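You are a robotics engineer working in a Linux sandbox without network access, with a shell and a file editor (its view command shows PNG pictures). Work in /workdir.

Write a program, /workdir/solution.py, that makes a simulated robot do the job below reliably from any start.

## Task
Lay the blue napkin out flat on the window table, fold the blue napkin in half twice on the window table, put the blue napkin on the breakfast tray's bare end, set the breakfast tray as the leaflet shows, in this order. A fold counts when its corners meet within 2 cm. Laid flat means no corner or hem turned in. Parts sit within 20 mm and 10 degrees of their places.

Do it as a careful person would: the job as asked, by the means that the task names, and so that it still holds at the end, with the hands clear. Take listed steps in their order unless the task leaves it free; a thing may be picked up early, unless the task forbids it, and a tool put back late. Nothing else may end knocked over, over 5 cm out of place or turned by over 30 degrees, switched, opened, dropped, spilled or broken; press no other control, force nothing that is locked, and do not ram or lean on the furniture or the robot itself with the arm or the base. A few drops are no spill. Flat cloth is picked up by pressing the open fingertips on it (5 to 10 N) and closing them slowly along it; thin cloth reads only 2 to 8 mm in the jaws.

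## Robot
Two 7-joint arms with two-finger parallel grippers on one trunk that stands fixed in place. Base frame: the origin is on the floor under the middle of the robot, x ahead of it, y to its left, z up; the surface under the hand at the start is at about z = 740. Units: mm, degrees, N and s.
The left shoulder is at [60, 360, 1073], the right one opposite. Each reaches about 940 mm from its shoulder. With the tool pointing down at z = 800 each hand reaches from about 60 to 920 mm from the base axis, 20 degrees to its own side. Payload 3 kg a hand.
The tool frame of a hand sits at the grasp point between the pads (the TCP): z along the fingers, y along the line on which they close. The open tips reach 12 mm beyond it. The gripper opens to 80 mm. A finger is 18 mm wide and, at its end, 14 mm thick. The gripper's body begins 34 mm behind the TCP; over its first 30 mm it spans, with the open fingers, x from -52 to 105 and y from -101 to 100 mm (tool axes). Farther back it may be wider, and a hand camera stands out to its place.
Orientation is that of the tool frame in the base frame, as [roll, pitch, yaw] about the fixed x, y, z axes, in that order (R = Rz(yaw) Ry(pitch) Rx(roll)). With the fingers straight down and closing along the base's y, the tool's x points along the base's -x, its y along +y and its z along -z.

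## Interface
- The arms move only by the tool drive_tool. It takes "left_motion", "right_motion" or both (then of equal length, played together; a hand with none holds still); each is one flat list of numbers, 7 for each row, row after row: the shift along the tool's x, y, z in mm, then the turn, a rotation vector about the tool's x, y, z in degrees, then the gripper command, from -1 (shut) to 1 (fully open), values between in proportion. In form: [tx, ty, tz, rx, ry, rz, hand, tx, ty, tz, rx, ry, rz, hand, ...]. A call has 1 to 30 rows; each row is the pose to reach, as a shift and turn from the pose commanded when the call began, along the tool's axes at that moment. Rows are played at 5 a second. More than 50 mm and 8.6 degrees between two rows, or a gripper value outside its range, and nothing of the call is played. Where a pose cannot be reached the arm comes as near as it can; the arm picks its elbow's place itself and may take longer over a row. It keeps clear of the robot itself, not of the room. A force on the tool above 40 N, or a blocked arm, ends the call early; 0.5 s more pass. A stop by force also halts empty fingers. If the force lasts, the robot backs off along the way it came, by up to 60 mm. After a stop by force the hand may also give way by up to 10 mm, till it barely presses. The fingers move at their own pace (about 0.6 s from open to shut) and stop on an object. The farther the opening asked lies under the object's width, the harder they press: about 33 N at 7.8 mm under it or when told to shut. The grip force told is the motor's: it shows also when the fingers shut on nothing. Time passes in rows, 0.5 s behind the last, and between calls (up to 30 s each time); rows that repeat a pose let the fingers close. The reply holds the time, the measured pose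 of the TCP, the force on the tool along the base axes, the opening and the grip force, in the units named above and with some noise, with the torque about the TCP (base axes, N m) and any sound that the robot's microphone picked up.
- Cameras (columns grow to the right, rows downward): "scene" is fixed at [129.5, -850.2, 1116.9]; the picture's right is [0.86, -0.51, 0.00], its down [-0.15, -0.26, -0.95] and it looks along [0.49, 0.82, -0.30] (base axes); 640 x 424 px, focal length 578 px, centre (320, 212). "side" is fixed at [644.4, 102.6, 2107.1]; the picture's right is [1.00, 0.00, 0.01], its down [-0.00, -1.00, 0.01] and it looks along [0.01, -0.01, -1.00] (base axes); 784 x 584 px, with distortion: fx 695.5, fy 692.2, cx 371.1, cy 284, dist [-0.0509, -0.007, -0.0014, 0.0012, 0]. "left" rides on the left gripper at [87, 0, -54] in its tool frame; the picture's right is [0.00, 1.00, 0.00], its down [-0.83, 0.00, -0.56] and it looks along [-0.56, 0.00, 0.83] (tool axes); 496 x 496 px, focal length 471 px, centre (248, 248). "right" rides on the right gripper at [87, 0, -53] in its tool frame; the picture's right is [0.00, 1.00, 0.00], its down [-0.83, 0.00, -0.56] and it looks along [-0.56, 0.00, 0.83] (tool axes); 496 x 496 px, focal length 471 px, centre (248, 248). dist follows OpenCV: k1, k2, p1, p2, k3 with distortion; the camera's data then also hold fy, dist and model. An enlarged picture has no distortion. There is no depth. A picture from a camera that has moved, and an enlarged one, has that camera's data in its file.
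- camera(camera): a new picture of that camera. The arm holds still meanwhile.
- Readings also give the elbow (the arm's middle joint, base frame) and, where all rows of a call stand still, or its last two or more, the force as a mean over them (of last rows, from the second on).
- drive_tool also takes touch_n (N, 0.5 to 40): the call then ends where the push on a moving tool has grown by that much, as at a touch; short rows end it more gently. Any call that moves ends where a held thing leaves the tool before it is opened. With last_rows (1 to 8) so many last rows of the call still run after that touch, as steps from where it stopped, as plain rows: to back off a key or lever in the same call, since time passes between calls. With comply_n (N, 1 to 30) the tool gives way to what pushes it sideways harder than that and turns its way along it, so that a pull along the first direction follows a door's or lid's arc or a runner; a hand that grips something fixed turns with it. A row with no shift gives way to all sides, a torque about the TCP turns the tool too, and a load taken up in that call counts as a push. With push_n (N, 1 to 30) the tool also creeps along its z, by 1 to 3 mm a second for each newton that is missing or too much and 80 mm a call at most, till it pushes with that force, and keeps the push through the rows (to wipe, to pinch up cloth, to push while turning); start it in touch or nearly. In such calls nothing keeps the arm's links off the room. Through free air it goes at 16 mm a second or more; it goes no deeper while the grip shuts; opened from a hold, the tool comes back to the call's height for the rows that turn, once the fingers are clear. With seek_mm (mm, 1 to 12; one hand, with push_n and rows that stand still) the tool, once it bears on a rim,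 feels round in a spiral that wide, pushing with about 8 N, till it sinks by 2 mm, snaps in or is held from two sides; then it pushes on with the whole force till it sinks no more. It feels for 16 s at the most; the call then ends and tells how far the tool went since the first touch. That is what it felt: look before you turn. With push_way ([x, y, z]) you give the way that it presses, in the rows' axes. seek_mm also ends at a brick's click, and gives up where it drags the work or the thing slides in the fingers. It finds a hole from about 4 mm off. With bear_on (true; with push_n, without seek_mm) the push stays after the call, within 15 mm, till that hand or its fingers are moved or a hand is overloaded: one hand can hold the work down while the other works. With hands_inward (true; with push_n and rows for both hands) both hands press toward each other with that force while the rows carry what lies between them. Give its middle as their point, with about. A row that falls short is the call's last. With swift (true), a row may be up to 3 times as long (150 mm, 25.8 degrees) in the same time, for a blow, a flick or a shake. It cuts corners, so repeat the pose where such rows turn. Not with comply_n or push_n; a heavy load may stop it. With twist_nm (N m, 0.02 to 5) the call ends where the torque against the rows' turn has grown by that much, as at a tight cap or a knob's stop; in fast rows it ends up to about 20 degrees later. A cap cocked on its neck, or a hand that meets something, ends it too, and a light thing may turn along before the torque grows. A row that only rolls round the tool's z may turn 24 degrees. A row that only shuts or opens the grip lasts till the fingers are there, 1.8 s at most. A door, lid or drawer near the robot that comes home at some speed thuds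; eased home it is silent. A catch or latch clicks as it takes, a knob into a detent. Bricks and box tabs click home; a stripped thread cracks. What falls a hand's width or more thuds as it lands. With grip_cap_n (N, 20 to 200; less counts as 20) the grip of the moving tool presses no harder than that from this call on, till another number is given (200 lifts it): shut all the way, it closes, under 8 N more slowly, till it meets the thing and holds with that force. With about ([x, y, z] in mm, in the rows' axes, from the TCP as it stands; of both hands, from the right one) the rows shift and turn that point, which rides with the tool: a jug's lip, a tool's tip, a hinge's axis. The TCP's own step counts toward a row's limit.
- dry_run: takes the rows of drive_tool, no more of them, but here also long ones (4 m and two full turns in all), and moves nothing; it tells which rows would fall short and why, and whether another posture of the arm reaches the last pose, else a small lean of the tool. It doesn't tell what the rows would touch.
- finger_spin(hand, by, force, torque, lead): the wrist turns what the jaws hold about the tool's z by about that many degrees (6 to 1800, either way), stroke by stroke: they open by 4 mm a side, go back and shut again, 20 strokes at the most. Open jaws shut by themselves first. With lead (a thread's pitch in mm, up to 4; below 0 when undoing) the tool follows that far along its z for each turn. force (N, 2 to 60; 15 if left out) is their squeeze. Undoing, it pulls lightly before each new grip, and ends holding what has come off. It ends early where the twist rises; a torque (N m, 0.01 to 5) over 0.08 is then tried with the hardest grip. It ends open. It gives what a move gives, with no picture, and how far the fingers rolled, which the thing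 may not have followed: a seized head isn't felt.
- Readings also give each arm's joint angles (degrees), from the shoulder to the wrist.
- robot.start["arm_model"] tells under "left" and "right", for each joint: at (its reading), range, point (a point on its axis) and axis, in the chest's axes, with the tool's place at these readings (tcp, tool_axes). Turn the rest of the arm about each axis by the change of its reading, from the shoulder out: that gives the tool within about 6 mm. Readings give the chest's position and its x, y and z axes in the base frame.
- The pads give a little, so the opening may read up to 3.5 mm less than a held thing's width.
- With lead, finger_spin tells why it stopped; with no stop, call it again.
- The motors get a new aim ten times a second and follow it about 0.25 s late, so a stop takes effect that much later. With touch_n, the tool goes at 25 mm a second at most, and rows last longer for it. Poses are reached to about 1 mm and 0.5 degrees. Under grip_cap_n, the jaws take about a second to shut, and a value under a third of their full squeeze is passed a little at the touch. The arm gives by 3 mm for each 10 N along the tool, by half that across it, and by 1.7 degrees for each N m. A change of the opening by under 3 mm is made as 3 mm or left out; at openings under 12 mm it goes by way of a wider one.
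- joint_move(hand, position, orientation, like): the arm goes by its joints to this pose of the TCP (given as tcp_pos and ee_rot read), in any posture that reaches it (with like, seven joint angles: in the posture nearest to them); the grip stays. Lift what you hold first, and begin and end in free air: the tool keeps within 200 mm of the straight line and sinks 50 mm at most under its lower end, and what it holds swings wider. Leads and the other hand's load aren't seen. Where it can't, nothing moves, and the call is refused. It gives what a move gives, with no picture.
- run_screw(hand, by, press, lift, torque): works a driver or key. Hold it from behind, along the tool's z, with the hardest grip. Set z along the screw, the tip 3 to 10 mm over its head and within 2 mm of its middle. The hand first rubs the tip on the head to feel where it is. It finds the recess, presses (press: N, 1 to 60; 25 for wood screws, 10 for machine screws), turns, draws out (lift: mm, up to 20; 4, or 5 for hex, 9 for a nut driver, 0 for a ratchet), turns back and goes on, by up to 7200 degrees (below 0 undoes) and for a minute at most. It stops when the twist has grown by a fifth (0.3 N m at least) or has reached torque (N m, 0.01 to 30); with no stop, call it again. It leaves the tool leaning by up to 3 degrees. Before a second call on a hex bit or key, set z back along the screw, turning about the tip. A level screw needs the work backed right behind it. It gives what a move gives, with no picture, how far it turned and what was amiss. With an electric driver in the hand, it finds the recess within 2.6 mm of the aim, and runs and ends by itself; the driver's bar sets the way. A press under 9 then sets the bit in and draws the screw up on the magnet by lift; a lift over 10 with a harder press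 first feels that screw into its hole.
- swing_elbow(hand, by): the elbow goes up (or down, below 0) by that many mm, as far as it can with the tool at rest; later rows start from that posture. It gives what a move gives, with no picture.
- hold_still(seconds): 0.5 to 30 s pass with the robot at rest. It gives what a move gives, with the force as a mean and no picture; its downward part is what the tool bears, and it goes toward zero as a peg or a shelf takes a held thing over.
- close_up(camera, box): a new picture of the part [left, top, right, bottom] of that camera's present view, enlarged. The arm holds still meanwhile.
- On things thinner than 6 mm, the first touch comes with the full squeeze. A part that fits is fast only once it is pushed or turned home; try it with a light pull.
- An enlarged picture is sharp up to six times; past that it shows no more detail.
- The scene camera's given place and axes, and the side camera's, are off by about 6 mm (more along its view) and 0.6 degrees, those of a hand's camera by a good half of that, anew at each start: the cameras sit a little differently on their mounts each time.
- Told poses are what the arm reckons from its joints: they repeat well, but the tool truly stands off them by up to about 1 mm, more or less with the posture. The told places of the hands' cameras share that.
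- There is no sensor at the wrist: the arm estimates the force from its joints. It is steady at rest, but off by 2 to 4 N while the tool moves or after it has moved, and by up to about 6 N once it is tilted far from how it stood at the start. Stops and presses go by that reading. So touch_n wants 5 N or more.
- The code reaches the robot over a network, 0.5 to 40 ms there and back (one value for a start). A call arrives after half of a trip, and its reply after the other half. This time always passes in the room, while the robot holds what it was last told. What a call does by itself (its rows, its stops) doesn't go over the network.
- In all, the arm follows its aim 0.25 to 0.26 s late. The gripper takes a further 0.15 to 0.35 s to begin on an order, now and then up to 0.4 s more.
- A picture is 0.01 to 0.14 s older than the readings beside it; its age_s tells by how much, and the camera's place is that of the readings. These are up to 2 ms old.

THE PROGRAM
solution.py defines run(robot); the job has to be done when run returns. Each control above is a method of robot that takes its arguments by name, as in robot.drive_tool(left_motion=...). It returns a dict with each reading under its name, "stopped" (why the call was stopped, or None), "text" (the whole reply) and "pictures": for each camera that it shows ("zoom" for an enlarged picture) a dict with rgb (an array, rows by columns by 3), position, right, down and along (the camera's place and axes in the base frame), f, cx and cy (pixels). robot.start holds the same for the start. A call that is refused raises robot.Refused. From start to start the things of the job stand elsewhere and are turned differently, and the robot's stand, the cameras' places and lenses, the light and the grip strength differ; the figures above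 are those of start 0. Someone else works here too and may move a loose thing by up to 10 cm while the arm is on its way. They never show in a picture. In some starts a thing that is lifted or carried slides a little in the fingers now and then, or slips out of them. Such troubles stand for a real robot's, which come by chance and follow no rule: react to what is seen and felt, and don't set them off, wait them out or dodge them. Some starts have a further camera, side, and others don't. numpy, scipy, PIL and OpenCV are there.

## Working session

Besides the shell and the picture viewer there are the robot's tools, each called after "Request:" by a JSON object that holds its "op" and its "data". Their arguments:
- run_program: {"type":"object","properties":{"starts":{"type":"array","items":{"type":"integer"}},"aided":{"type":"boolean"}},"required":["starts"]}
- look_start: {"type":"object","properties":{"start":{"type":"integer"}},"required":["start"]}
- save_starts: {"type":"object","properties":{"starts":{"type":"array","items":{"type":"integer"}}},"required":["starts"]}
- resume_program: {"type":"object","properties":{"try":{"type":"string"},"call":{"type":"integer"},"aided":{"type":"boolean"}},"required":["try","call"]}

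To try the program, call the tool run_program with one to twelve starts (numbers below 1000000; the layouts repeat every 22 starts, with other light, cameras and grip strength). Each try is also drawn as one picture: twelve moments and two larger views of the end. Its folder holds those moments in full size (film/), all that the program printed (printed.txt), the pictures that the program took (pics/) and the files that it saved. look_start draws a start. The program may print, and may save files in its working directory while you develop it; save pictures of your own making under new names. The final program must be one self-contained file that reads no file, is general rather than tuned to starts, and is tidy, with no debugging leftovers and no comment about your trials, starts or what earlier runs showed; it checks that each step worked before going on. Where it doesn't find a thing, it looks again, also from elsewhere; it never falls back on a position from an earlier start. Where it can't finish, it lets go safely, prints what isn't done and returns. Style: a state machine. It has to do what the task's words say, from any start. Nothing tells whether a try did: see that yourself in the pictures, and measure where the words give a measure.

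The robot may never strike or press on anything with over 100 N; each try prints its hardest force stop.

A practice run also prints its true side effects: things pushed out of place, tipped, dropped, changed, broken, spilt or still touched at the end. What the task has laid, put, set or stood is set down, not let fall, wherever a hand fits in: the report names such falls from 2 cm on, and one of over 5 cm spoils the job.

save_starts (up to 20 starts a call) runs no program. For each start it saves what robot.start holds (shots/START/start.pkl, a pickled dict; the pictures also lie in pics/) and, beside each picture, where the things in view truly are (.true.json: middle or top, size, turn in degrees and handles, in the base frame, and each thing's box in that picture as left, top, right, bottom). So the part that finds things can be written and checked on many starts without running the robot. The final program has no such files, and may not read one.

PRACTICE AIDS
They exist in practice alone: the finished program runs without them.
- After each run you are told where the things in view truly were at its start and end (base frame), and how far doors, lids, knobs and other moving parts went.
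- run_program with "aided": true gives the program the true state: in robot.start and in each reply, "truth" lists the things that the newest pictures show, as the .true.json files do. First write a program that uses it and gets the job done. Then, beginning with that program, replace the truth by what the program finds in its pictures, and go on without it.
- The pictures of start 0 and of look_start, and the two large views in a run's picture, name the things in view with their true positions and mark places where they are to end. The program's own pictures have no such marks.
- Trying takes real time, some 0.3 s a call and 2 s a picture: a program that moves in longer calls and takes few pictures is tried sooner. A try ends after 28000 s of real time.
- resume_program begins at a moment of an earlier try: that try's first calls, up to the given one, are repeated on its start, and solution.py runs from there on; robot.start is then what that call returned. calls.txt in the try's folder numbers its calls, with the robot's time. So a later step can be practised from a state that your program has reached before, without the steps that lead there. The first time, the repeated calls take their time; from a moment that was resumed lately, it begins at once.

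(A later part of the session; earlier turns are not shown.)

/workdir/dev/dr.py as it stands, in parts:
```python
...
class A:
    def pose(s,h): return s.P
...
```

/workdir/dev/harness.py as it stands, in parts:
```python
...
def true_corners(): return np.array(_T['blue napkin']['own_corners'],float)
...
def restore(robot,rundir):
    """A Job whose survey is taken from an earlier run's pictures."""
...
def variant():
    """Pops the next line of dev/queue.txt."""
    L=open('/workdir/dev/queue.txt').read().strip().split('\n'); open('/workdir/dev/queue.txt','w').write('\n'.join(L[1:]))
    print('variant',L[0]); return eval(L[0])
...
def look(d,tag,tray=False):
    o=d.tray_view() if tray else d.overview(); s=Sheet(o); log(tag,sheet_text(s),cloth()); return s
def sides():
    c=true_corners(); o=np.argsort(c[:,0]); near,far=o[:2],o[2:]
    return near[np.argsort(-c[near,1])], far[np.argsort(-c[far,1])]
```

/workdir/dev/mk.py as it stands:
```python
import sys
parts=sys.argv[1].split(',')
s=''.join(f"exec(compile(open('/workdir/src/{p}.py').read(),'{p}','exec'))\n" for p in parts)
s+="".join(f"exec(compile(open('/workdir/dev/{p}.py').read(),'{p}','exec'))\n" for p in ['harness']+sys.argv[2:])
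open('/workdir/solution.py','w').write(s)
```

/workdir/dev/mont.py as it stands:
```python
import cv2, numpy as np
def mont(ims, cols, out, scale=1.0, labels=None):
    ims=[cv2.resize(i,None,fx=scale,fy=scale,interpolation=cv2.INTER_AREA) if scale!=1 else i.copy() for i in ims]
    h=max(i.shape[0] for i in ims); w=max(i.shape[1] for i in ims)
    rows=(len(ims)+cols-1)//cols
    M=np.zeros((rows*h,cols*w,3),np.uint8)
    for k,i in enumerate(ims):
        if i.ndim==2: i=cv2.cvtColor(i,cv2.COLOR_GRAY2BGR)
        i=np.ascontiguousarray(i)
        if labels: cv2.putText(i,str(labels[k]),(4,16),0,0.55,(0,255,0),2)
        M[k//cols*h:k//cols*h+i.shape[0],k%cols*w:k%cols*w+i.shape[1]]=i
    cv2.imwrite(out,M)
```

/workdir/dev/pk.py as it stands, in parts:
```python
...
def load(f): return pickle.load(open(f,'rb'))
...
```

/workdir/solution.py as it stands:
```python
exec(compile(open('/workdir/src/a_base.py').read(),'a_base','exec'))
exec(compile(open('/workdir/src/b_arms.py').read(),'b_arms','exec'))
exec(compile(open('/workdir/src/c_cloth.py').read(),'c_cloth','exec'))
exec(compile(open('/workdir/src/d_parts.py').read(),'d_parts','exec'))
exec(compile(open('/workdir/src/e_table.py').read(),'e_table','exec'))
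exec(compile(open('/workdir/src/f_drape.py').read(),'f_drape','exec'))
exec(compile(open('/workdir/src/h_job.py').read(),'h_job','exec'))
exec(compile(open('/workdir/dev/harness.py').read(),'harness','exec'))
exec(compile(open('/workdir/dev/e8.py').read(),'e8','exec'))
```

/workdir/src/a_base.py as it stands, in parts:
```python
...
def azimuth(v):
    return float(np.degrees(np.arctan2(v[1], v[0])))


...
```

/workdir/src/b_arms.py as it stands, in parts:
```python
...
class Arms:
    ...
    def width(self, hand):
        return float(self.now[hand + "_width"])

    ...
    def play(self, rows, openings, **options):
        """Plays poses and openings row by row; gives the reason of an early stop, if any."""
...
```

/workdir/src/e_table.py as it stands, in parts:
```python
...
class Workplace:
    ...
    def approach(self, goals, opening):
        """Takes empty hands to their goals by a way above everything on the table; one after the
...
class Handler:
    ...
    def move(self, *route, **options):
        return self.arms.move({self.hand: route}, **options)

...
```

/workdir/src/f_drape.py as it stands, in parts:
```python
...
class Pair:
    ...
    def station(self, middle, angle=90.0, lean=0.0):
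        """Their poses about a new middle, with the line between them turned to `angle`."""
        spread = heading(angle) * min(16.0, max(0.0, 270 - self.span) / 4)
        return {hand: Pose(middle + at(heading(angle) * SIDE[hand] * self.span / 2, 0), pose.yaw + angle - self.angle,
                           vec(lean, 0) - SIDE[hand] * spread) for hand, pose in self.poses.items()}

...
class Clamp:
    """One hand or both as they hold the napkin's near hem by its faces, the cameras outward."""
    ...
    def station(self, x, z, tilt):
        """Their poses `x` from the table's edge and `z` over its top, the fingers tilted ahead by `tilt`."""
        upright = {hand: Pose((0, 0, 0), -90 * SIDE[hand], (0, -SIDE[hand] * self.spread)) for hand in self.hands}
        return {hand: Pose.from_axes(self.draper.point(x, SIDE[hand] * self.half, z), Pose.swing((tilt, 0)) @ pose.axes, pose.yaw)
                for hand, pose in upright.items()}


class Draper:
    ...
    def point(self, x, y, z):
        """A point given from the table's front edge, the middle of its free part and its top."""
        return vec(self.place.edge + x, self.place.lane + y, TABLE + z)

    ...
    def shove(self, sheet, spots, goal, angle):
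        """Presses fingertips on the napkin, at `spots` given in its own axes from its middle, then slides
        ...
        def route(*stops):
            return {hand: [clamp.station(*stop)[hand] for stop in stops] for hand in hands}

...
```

```bash
cd /workdir; cat > dev/e9.py <<'E'
RUN=open('/workdir/dev/RUN').read().strip()
def run(robot):
    j=restore(robot,f'{RUN}_start{START}'); d=j.draper; a=j.arms
    s=look(d,'LOOK 0'); length,width=s.size; near,far=sides()
    over,inset,path,pics=variant()
    d.shove(s,{h:vec(over+25-length/2,SIDE[h]*110) for h in HANDS},d.point(length/2-over,0,0)[:2],-azimuth(s.along))
    c=Clamp(d,HANDS,width+2*(15-inset)); route=lambda *st:{h:[c.station(*q)[h] for q in st] for h in HANDS}
    j.place.approach(c.station(-60,80,40),44); x=-18
    def note(t):
        e=true_corners()[near]; log(t,I([a.width(h) for h in HANDS]),[I(e[i]-a.pose(h).p) for i,h in enumerate(HANDS)])
        if pics:
            for h in HANDS: a.look(h)
    a.move(route((-55,-12,85),(x,-12,85)),speed=150); note('at')
    for dx,z in path: a.move(route((x+dx,z,85)),speed=50,ease=0); note(f'{dx} {z}')
    widths=np.array([44,36,27,18,9,0,0])
    a.play(route(*((x,2+w/2,85) for w in widths[:-1])),dict.fromkeys(HANDS,widths[1:])); note('shut')
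E
python dev/mk.py a_base,b_arms,c_cloth,d_parts,e_table,f_drape,h_job e9
echo "(31,15,((-3,-2),(-10,10),(-14,23),(0,23)),1)" > dev/queue.txt
```

```text
(no output)
```

Request:
{"op": "resume_program", "data": {"try": "024_start20", "call": 72, "aided": true}}

```text
start 20: the program ran to its end; ended at 149 s after 25 calls; force stops 0; side effects: napkin is still touched; picture: runs/032_start20/film.png
truly, at the start (base frame, mm): blue napkin middle [765.0, -26.0, 758.0], its own corners [[758.0, 8.0, 741.0], [855.0, 34.0, 743.0], [709.0, -93.0, 741.0], [655.0, -81.0, 754.0]], 21% lying open; window table top [925.0, -50.0, 740.0], turned -90.0 degrees; breakfast tray's bare end top [673.0, 275.0, 747.0], turned -90.0 degrees; coffee bowl middle [765.0, -325.0, 782.0], turned -90.0 degrees; egg cup middle [790.0, -515.0, 761.0], turned -173.0 degrees; butter pot middle [575.0, -247.0, 760.0], turned -71.0 degrees; boiled egg middle [715.0, -420.0, 780.0], turned -90.0 degrees; butter pot lid middle [632.0, -405.0, 767.0], turned -90.0 degrees; breakfast tray middle [745.0, 275.0, 750.0], turned -90.0 degrees; crockery board middle [710.0, -360.0, 751.0], turned -90.0 degrees; breakfast leaflet middle [1077.0, -12.0, 873.0], turned -87.0 degrees
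truly, at the end (base frame, mm): blue napkin middle [661.0, -36.0, 740.0], its own corners [[497.0, -195.0, 742.0], [502.0, 119.0, 742.0], [828.0, 127.0, 741.0], [825.0, -198.0, 745.0]], 95% lying open; window table top [925.0, -50.0, 740.0], turned -90.0 degrees; breakfast tray's bare end top [673.0, 275.0, 747.0], turned -90.0 degrees; coffee bowl middle [765.0, -325.0, 782.0], turned -90.0 degrees; egg cup middle [790.0, -515.0, 761.0], turned -173.0 degrees; butter pot middle [575.0, -247.0, 760.0], turned -71.0 degrees; boiled egg middle [715.0, -420.0, 780.0], turned -90.0 degrees; butter pot lid middle [632.0, -405.0, 767.0], turned -90.0 degrees; crockery board middle [710.0, -360.0, 751.0], turned -90.0 degrees; breakfast tray middle [745.0, 275.0, 750.0], turned -90.0 degrees; brown carton back bottom flap middle [784.0, -195.0, 521.0], turned to 0.0 degrees (shut 90.0, open 0.0); brown carton right bottom flap middle [788.0, -225.0, 514.0], turned to -0.0 degrees (shut 90.0, open 0.0); brown carton left bottom flap middle [788.0, -15.0, 518.0], turned to 0.0 degrees (shut 90.0, open 0.0); brown carton front bottom flap middle [784.0, -45.0, 512.0], turned to 0.0 degrees (shut 90.0, open 0.0); brown carton back wall middle [870.0, -195.0, 521.0], turned to 178.0 degrees (shut 90.0, open 0.0); brown carton left wall middle [870.0, -15.0, 518.0], turned to 2.0 degrees (shut 90.0, open 0.0)
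truly, parts that move: brown carton back bottom flap turns from 90 (shut) to 0 (open) degrees: 0 at the start, 0 to 0 on the way, 0 at the end; brown carton left bottom flap turns from 90 (shut) to 0 (open) degrees: 0 at the start, 0 to 0 on the way, 0 at the end; brown carton right bottom flap turns from 90 (shut) to 0 (open) degrees: -0 at the start, -0 to -0 on the way, -0 at the end; brown carton front bottom flap turns from 90 (shut) to 0 (open) degrees: 0 at the start, 0 to 0 on the way, 0 at the end; brown carton back wall turns from 90 (shut) to 0 (open) degrees: 178 at the start, 178 to 178 on the way, 178 at the end; brown carton left wall turns from 90 (shut) to 0 (open) degrees: 2 at the start, 2 to 2 on the way, 2 at the end
variant (31,15,((-3,-2),(-10,10),(-14,23),(0,23)),1)
```

```bash
cd /workdir; cut -c1-160 runs/032_start20/log.txt | tail -7; python - <<'E'
import glob,pickle,cv2,sys
sys.path.insert(0,'dev')
from mont import mont
ims=[]
for h in('left','right'):
    for f in sorted(glob.glob(f'runs/032_start20/p*_{h}.pkl'))[-6:]:
        im=pickle.load(open(f,'rb'))['pic']['rgb'][...,::-1]; ims.append(im[250:,:].copy())
mont(ims,3,'view/a.png',1)
E
```

```text
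#5 137s shoved L[550 74 753|-90] w0.0 fz6 R[550 -145 754|60] w0.0 fz8 | 498 -199 737, 510 127 716, 829 127 741, 827 -198 745 open 0.96
#8 143s at 44 44 ['7 15 -13', '-2 -14 -6']
#11 144s -3 -2 44 44 ['10 16 -22', '2 -14 -17']
#14 145s -10 10 44 44 ['11 16 -22', '1 -15 -15']
#17 146s -14 23 44 44 ['3 15 -21', '3 -12 -21']
#20 147s 0 23 44 44 ['-5 10 -20', '-10 -12 -17']
#23 149s shut 2 2 ['-2 8 0', '-8 -12 0']
```

View /workdir/view/a.png

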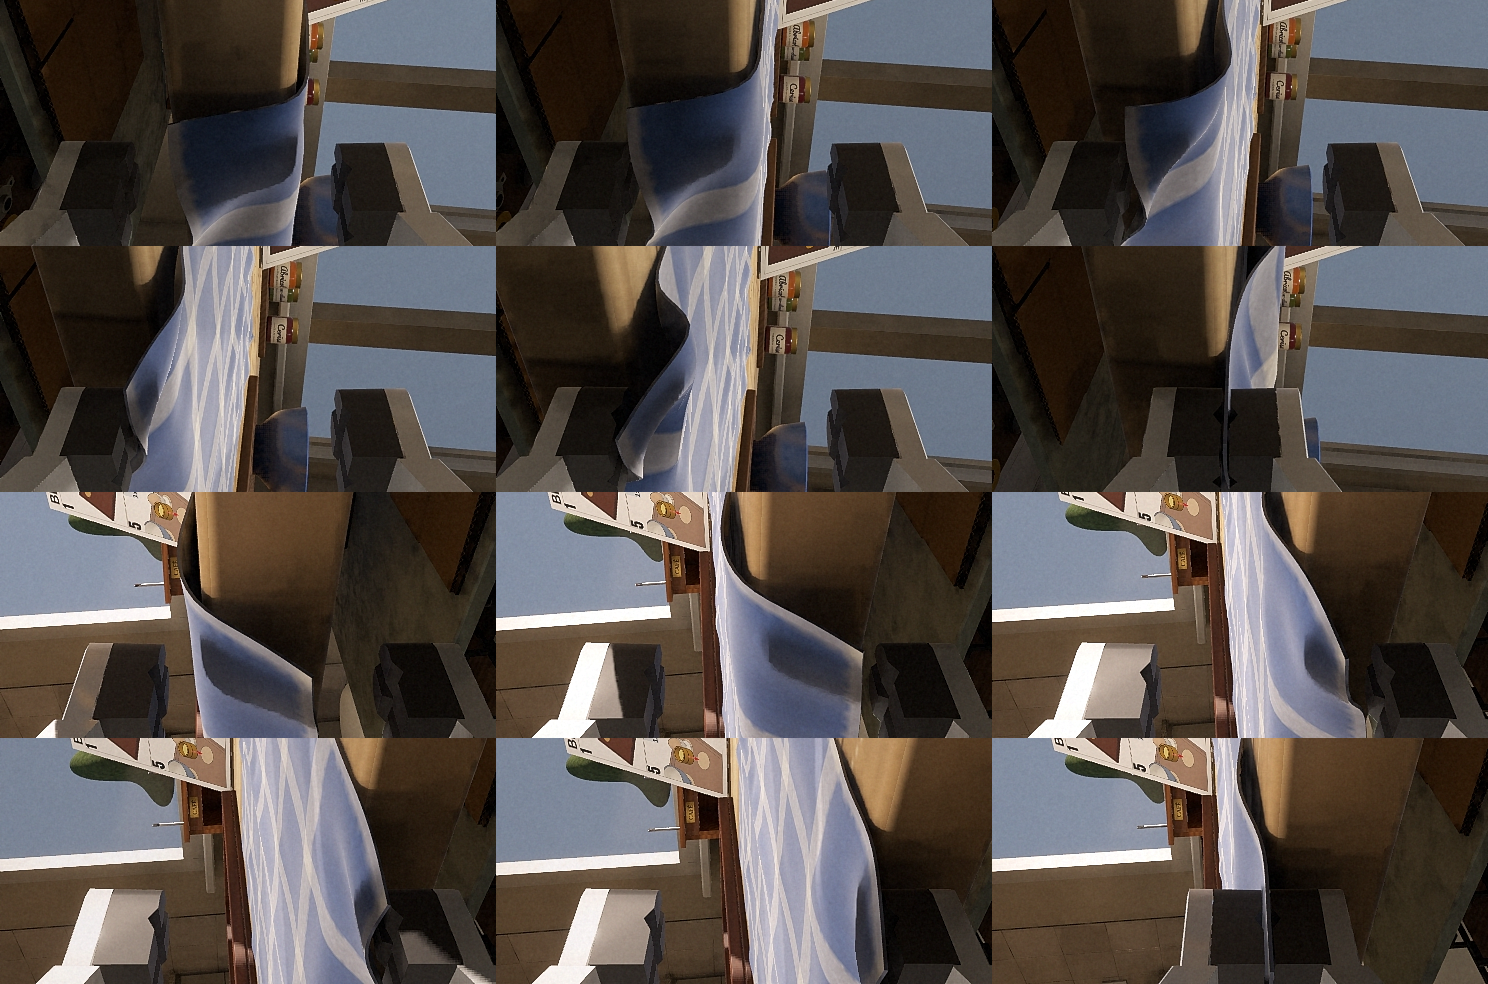

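```bash
cd /workdir && ls && wc -l src/*.py dev/*.py && cat src/a_base.py src/b_arms.py
```

```text
dev
old
pics
runs
shots
solution.py
src
start0
view
   231 src/a_base.py
   186 src/b_arms.py
   135 src/c_cloth.py
   180 src/d_parts.py
   310 src/e_table.py
   432 src/f_drape.py
   204 src/h_job.py
    20 dev/at.py
    25 dev/col.py
    16 dev/crop.py
    25 dev/ct.py
    20 dev/data.py
    39 dev/dbg.py
    20 dev/dr.py
    10 dev/e1.py
    23 dev/e2.py
     8 dev/e3.py
    12 dev/e4.py
    22 dev/e5.py
    19 dev/e6.py
    40 dev/e7.py
     5 dev/e8.py
    16 dev/e9.py
    12 dev/eg.py
     9 dev/eg2.py
    17 dev/exp.py
   172 dev/exp009.py
    16 dev/exp013.py
    48 dev/expa.py
    23 dev/expc.py
    53 dev/fake.py
    23 dev/fb.py
    16 dev/fc.py
    31 dev/fing.py
    17 dev/fitt.py
    28 dev/fk.py
    12 dev/fs.py
    45 dev/fx.py
    79 dev/harness.py
   111 dev/lib.py
     5 dev/mk.py
    12 dev/mont.py
     6 dev/new.py
    12 dev/pk.py
    20 dev/prof.py
    12 dev/show.py
    13 dev/srch.py
    28 dev/sum.py
    16 dev/t.py
     6 dev/trayt.py
     8 dev/truth.py
  2848 total
import itertools
from collections import Counter, namedtuple
from functools import cached_property

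import cv2
import numpy as np
from scipy import ndimage, optimize
from scipy.spatial import distance
from scipy.spatial.transform import Rotation

HANDS = ("left", "right")
SIDE = {"left": 1.0, "right": -1.0}
OTHER = {"left": "right", "right": "left"}
TABLE = 740.0


class Setback(Exception):
    """A step has not come out as it should."""


# ---------------------------------------------------------------- geometry

def vec(*values):
    return np.array(values, float)


def norm(v):
    return float(np.linalg.norm(v))


def unit(v):
    return np.asarray(v, float) / max(norm(v), 1e-9)


def units(vectors):
    return vectors / (np.linalg.norm(vectors, axis=-1, keepdims=True) + 1e-9)


def heading(degrees):
    return vec(np.cos(np.radians(degrees)), np.sin(np.radians(degrees)))


def azimuth(v):
    return float(np.degrees(np.arctan2(v[1], v[0])))


def across(v):
    return vec(-v[1], v[0])


def wrap(angle, period=360.0):
    return (angle + period / 2) % period - period / 2


def at(xy, z):
    return vec(xy[0], xy[1], z)


def ramp(values, low, high):
    return np.clip((values - low) / (high - low), 0, 1)


def ring(xy, radius, z, count=16):
    angles = np.linspace(0, 2 * np.pi, count, endpoint=False)
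    return np.c_[xy[0] + radius * np.cos(angles), xy[1] + radius * np.sin(angles), np.full(count, z)]


def block(xs, ys, zs):
    return np.array(list(itertools.product(xs, ys, zs)), float)


def spin(degrees):
    c, s = heading(degrees)
    return np.array([(c, -s, 0), (s, c, 0), (0, 0, 1)])


def slope(direction):
    """The angle of a unit vector from the vertical, as a horizontal vector."""
    return unit(direction[:2]) * np.degrees(np.arccos(np.clip(direction[2], -1, 1)))


class Pose:
    """A hand pose: the fingers point down, roll by `yaw` about the vertical (0: they
    close along y, the camera is on the robot's side) and then lean by |lean| degrees
    toward the horizontal direction `lean`."""

    DOWN = np.diag([-1.0, 1.0, -1.0])

    def __init__(self, p, yaw=0.0, lean=(0.0, 0.0)):
        self.p = np.array(p, float)
        self.yaw = float(yaw)
        self.lean = np.array(lean, float)

    @staticmethod
    def swing(lean):
        return Rotation.from_rotvec([lean[1], -lean[0], 0.0], degrees=True).as_matrix()

    @classmethod
    def from_axes(cls, p, axes, near_yaw):
        lean = -slope(-axes[:, 2])
        yaw = azimuth(-(cls.swing(lean).T @ axes)[:, 0])
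        return cls(p, near_yaw + wrap(yaw - near_yaw), lean)

    @cached_property
    def axes(self):
        return self.swing(self.lean) @ spin(self.yaw) @ self.DOWN

    def carry(self, points):
        """Points of the tool frame in the base frame."""
        return self.p + points @ self.axes.T

    def moved(self, shift):
        return Pose(self.p + shift, self.yaw, self.lean)

    def raised(self, height):
        return self.moved(vec(0, 0, height))

    def placed(self, p):
        return Pose(p, self.yaw, self.lean)

    def toward(self, other, t):
        return Pose(self.p + (other.p - self.p) * t, self.yaw + (other.yaw - self.yaw) * t,
                    self.lean + (other.lean - self.lean) * t)


def climb(score, start, steps, rounds=5, count=150):
    """The arguments near `start` with the highest score, by a narrowing random search
    that begins with the rows of `steps` as its strides."""
    random = np.random.default_rng(0)
    offset, scatter = np.zeros(len(steps)), np.eye(len(steps))
    for size in [4 * count] + [count] * (rounds - 1):
        tries = np.vstack([offset, random.multivariate_normal(offset, scatter, size)])
        scores = score(start + tries @ steps)
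        leaders = tries[np.argsort(-scores)[:count // 10]]
        scatter = 0.25 * scatter + 0.75 * np.cov(leaders.T)
        offset = leaders[0]
    return start + offset @ steps, float(scores.max())


# ---------------------------------------------------------------- pictures

def disc(radius):
    return cv2.getStructuringElement(cv2.MORPH_ELLIPSE, (2 * radius + 1, 2 * radius + 1))


def lookup(image, pixels):
    return cv2.remap(image, np.ascontiguousarray(pixels, np.float32), None, cv2.INTER_LINEAR)


def largest_patch(mask):
    labels, _ = ndimage.label(mask)
    return labels == 1 + np.argmax(np.bincount(labels.ravel(), minlength=2)[1:])


class View:
    """A picture, the model of the camera that took it, and its colours and edges."""

    def __init__(self, picture, shift=0.0):
        self.rgb = picture["rgb"]
        self.origin = np.array(picture["position"], float) + shift
        self.axes = np.array([picture["right"], picture["down"], picture["along"]], float)
        self.focal = float(picture["f"])
        self.centre = vec(picture["cx"], picture["cy"]) - 0.5
        self.size = vec(self.rgb.shape[1], self.rgb.shape[0])
        self.free = np.ones(self.rgb.shape[:2], np.float32)
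        red, green, blue = cv2.split(np.log(cv2.GaussianBlur(self.rgb.astype(np.float32), (0, 0), 0.7) + 6))
        warm, pale = red - green, green - blue
        self.colours = {
            "yellow": ramp(pale - warm, 0.18, 0.36),
            "brown": ramp(warm, 0.2, 0.3) * ramp(pale, 0.3, 0.42) * ramp(pale - warm, 0.42, 0.28),
            "white": ramp(np.abs(warm + pale), 0.44, 0.24),
            "blue": ramp(-warm - pale, -0.05, 0.2),
            "red": ramp(warm - pale, 0.0, 0.1),
            "cork": ramp(pale - warm, 0.0, 0.1),
        }
        self.channels = cv2.merge([(red + green + blue) / 3, 1.5 * warm, 1.5 * pale])
        self.fields = {}

    def pixels(self, points):
        local = (np.asarray(points, float) - self.origin) @ self.axes.T
        return local[..., :2] / np.maximum(local[..., 2:], 1.0) * self.focal + self.centre

    def scale(self, point):
        """Pixels to the millimetre at that point."""
        return self.focal / norm(point - self.origin)

    def hide(self, body):
        """Leaves out the part of the picture that a convex body (a cloud of points) covers."""
        if ((body - self.origin) @ self.axes[2]).min() > 20:
            cv2.fillConvexPoly(self.free, cv2.convexHull(self.pixels(body).astype(np.int32)), 0.0)

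    def field(self, blur):
        """Each pixel's edge direction, as a doubled angle, scaled to 1 on the crest of an edge."""
        if blur not in self.fields:
            smooth = cv2.GaussianBlur(self.channels, (0, 0), 0.7)
            du, dv = (cv2.Sobel(smooth, cv2.CV_32F, *order) / 8 for order in ((1, 0), (0, 1)))
            crest = cv2.dilate((du * du + dv * dv).sum(2), disc(2)) + 0.02 ** 2
            field = cv2.merge([(du * du - dv * dv).sum(2) / crest, (2 * du * dv).sum(2) / crest])
            self.fields[blur] = cv2.GaussianBlur(field, (0, 0), blur) * np.float32(np.hypot(1, blur))
        return self.fields[blur]

    def edge_match(self, points, normals, blur):
        """How well each row of outline points lies on edges of the picture. The normals are
        those of the planes through the camera that touch the outline there."""
        pixels = self.pixels(points)
        u, v = np.moveaxis(units(normals @ self.axes[:2].T), -1, 0)
        field, free = lookup(self.field(blur), pixels), lookup(self.free, pixels) * normals.any(-1)
        match = field[..., 0] * (u * u - v * v) + field[..., 1] * 2 * u * v
        return (match * free).sum(1) / np.maximum(free.sum(1), 0.5 * free.shape[1])

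    def colour_match(self, points, colour):
        pixels = self.pixels(points)
        free = lookup(self.free, pixels)
        return (lookup(self.colours[colour], pixels) * free).sum(1) / np.maximum(free.sum(1), 0.4 * free.shape[1])


class TopView:
    """A picture redrawn as seen from above on a level surface; rows run along x, columns along y."""

    def __init__(self, view, low, high, z, cell=1.0):
        self.low, self.cell = np.array(low, float), cell
        self.xy = np.moveaxis(np.mgrid[low[0]:high[0]:cell, low[1]:high[1]:cell], 0, -1)
        self.pixels = view.pixels(np.dstack([self.xy, np.full(self.xy.shape[:2], z)]))
        self.seen = self.sample(view.free) > 0.99

    def sample(self, image):
        return lookup(image, self.pixels)

    def value(self, grid, xy):
        index = (np.atleast_2d(xy) - self.low) / self.cell
        return ndimage.map_coordinates(grid.astype(np.float32), np.moveaxis(index, -1, 0), order=0)


# ---------------------------------------------------------------- arms

FINGER_EDGE = np.array([(7.2, 13, 11.2), (7.2, 0, 11.2), (5.3, 0, 12.2), (2.0, 0, 12.6), (1.7, 0, 10.7), (-2.5, 0, 12.6),
                        (-6.3, 0, 12.2), (-8.5, 0, 10.7), (-9.6, 0, 8.8), (-9.9, 0, 6.1), (-6.6, 0, 2.2),
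                        (-9.2, 0, 1.6), (-9.0, 0, -5.2)])
HAND_BODY = np.vstack([block((-26, -13, 0, 13, 26), np.linspace(-102, 102, 15), (-34,)),
                       block((-33, 33), np.linspace(-102, 102, 15), (-46, -70)),
                       block((-52,), (-15, 15), (-42, -70)),
                       [(x, y, z) for x, z in ((50, -50), (70, -50), (80, -43), (90, -36), (98, -47), (105, -57), (84, -72))
                        for y in (-22, 0, 22)]])


def finger(opening, side, margin=0.0):
    """Points on a finger, in the tool frame."""
    wide = (-10 - margin, 0, 10 + margin)
    return np.vstack([block(wide, side * (opening / 2 + vec(-margin, thick + margin)), (z,))
                      for z, thick in ((12 + margin, 14), (0, 16), (-12, 20), (-24, 24), (-34, 27))])


class Arms:
    """Both arms: readings, reach and smooth moves through waypoints."""

    WRIST_BACK, WRIST_ASIDE, STRETCH = 207.0, 88.0, 703.0
    ROW_TURN = 8.0
    ROLL_RANGE = (-112.0, 202.0)

    def __init__(self, robot):
        self.robot = robot
        self.now = dict(robot.start)
        self.shoulder = {h: vec(60, 360 * SIDE[h], 1073) for h in HANDS}
        for hand, model in robot.start.get("arm_model", {}).items():
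            self.shoulder[hand] = vec(*model["point"][0]) + robot.start["chest position"]
        self.mount_error = {h: np.zeros(3) for h in HANDS}
        self.finger_views = {h: [] for h in HANDS}
        self.opening = {h: 0.0 if self.now[h + "_grip_force"] > 5 else self.width(h) for h in HANDS}

    def call(self, control, **arguments):
        reply = getattr(self.robot, control)(**arguments)
        self.now.update(reply)
        return reply

    def look(self, hand, area=None):
        """A picture of the hand's camera; with `area`, one enlarged to the box around these points."""
        pose = self.pose(hand)
        shift = pose.axes @ self.mount_error[hand]
        view = View(self.call("camera", camera=hand)["pictures"][hand], shift)
        if area is not None:
            pixels = np.clip(view.pixels(area), 0, view.size)
            box = [int(n) for n in (*pixels.min(0), *pixels.max(0))]
            if min(box[2] - box[0], box[3] - box[1]) > 60:
                view = View(self.call("close_up", camera=hand, box=box)["pictures"]["zoom"], shift)
        for side in (-1, 1):
            view.hide(pose.carry(finger(self.width(hand), side, 1.5)))
        return view

    def calibrate(self, hand):
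        """Finds how far the camera sits off its told place, from where it sees the open fingertips."""
        pose = self.pose(hand)
        self.finger_views[hand].append((View(self.call("camera", camera=hand)["pictures"][hand]), pose))
        pieces = [(a + (b - a) * t + vec(0, self.width(hand) / 2, 0), b - a) for a, b in zip(FINGER_EDGE, FINGER_EDGE[1:])
                  for t in np.arange(0.5, norm(b - a)) / norm(b - a)]
        points, tangents = (np.vstack([part, part * (1, -1, 1)]) for part in map(np.array, zip(*pieces)))

        def score(errors, blur):
            total = 0
            for view, seen_from in self.finger_views[hand]:
                edge = seen_from.carry(points - errors[:, None])
                total += view.edge_match(edge, np.cross(edge - view.origin, tangents @ seen_from.axes.T), blur)
            return total / len(self.finger_views[hand])

        error = np.zeros(3)
        for blur, stride in ((6, 3.5), (2, 1.2), (0.7, 0.4)):
            error, match = climb(lambda errors: score(errors, blur), error, np.eye(3) * stride, rounds=7, count=200)
        if match > 0.3:
            self.mount_error[hand] = error
        return match

    def width(self, hand):
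        return float(self.now[hand + "_width"])

    def force(self, hand):
        return np.array(self.now[hand + "_force"], float)

    def bearing(self, hand, p):
        return azimuth(p[:2] - self.shoulder[hand][:2])

    def pose(self, hand):
        p = np.array(self.now[hand + "_tcp_pos"], float)
        axes = Rotation.from_euler("xyz", self.now[hand + "_ee_rot"], degrees=True).as_matrix()
        wrist_roll = self.now[hand + "_joint angles"][6]
        return Pose.from_axes(p, axes, self.bearing(hand, p) + SIDE[hand] * wrist_roll)

    def stretch(self, hand, pose):
        """The distance from shoulder to wrist that the pose asks for."""
        fingers = pose.axes[:, 2]
        arm = pose.p - self.WRIST_BACK * fingers - self.shoulder[hand]
        along = arm @ fingers
        return float(np.hypot(along, norm(arm - along * fingers) - self.WRIST_ASIDE))

    def can_roll(self, hand, pose):
        roll = SIDE[hand] * (self.bearing(hand, pose.p) - pose.yaw)
        return self.ROLL_RANGE[0] <= roll <= self.ROLL_RANGE[1]

    def reachable(self, hand, pose):
        return self.stretch(hand, pose) <= self.STRETCH and self.can_roll(hand, pose)

    def apart(self, one, other):
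        """Whether two hands, with their wrists, have room beside each other in these poses."""
        wrists = [pose.p - np.outer((150, 200, 250), pose.axes[:, 2]) for pose in (one, other)]
        bodies = [pose.carry(HAND_BODY) for pose in (one, other)]
        return (distance.cdist(*wrists).min() > 195 and distance.cdist(*bodies).min() > 25
                and min(distance.cdist(wrists[0], bodies[1]).min(), distance.cdist(wrists[1], bodies[0]).min()) > 95)

    def within_reach(self, hand, pose):
        """The pose, leant outward as far as the arm needs to get there."""
        outward = heading(self.bearing(hand, pose.p))

        def leant(angle):
            return Pose(pose.p, pose.yaw, pose.lean + outward * angle)

        def excess(angle):
            return self.stretch(hand, leant(angle)) - self.STRETCH - 3

        if excess(0) <= 0:
            return pose
        most = max(5.0, 55.0 - pose.lean @ outward)
        return leant(optimize.brentq(excess, 0, most, xtol=0.05) if excess(most) < 0 else most)

    def rows_along(self, routes, speed, ease):
        """Cuts the routes into rows of bounded length; the hands pass their waypoints together."""
        hands = list(routes)
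        fine = {h: [self.pose(h)] for h in hands}
        last = {h: fine[h][0] for h in hands}
        for leg in range(max(len(route) for route in routes.values())):
            ends = {h: routes[h][min(leg, len(routes[h]) - 1)] for h in hands}
            count = 1 + int(max(max(norm(ends[h].p - last[h].p) / 8, abs(ends[h].yaw - last[h].yaw) / 2,
                                    norm(ends[h].lean - last[h].lean) / 2) for h in hands))
            for h in hands:
                fine[h] += [self.within_reach(h, last[h].toward(ends[h], (i + 1) / count))
                            for i in range(count)]
            last = ends
        cost = np.max([[max(norm(b.p - a.p) / (speed / 5),
                            (abs(b.yaw - a.yaw) ** 2 + norm(b.lean - a.lean) ** 2) ** 0.5 / (self.ROW_TURN - 0.8))
                        for a, b in zip(fine[h], fine[h][1:])] for h in hands], 0)
        done = np.concatenate([[0], np.cumsum(cost + 1e-9)])
        count = max(1, int(np.ceil(done[-1])) + ease)
        index = np.arange(count)
        weights = np.minimum(1, np.minimum(index + 1, count - index) / (ease + 1))
        while weights.sum() < done[-1]:
            weights = np.insert(weights, len(weights) // 2, 1.0)
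        marks = np.interp(np.cumsum(weights) / weights.sum() * done[-1], done, np.arange(len(done)))
        lower = np.minimum(marks.astype(int), len(done) - 2)
        return {h: [fine[h][i].toward(fine[h][i + 1], m - i) for i, m in zip(lower, marks)] for h in hands}

    def play(self, rows, openings, **options):
        """Plays poses and openings row by row; gives the reason of an early stop, if any."""
        count = len(next(iter(rows.values())))
        for first in range(0, count, 30):
            motions = {}
            for hand, poses in rows.items():
                here = self.pose(hand)
                numbers = []
                for pose, opening in zip(poses[first:first + 30], openings[hand][first:first + 30]):
                    turn = Rotation.from_matrix(here.axes.T @ pose.axes).as_rotvec(degrees=True)
                    numbers += [*(here.axes.T @ (pose.p - here.p)), *turn, np.clip(opening / 40 - 1, -1, 1)]
                    self.opening[hand] = opening
                motions[hand + "_motion"] = [float(n) for n in numbers]
            reply = self.call("drive_tool", **motions, **options)
            if reply["stopped"]:
                return reply["stopped"]
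        return None

    def move(self, routes, speed=220.0, ease=1, opening=None, dwell=0, **options):
        """Moves one or both hands through their waypoints. `opening` maps a hand to the
        width that it takes on the way."""
        rows = self.rows_along(routes, speed, ease)
        rows = {h: poses + poses[-1:] * dwell for h, poses in rows.items()}
        openings = {h: [(opening or {}).get(h, self.opening[h])] * len(rows[h]) for h in rows}
        return self.play(rows, openings, **options)

    def grip(self, hands, widths, **options):
        """Steps the jaws of the given hands through the widths, standing still."""
        rows = {h: [self.pose(h)] * len(widths) for h in hands}
        return self.play(rows, {h: list(widths) for h in hands}, **options)
```

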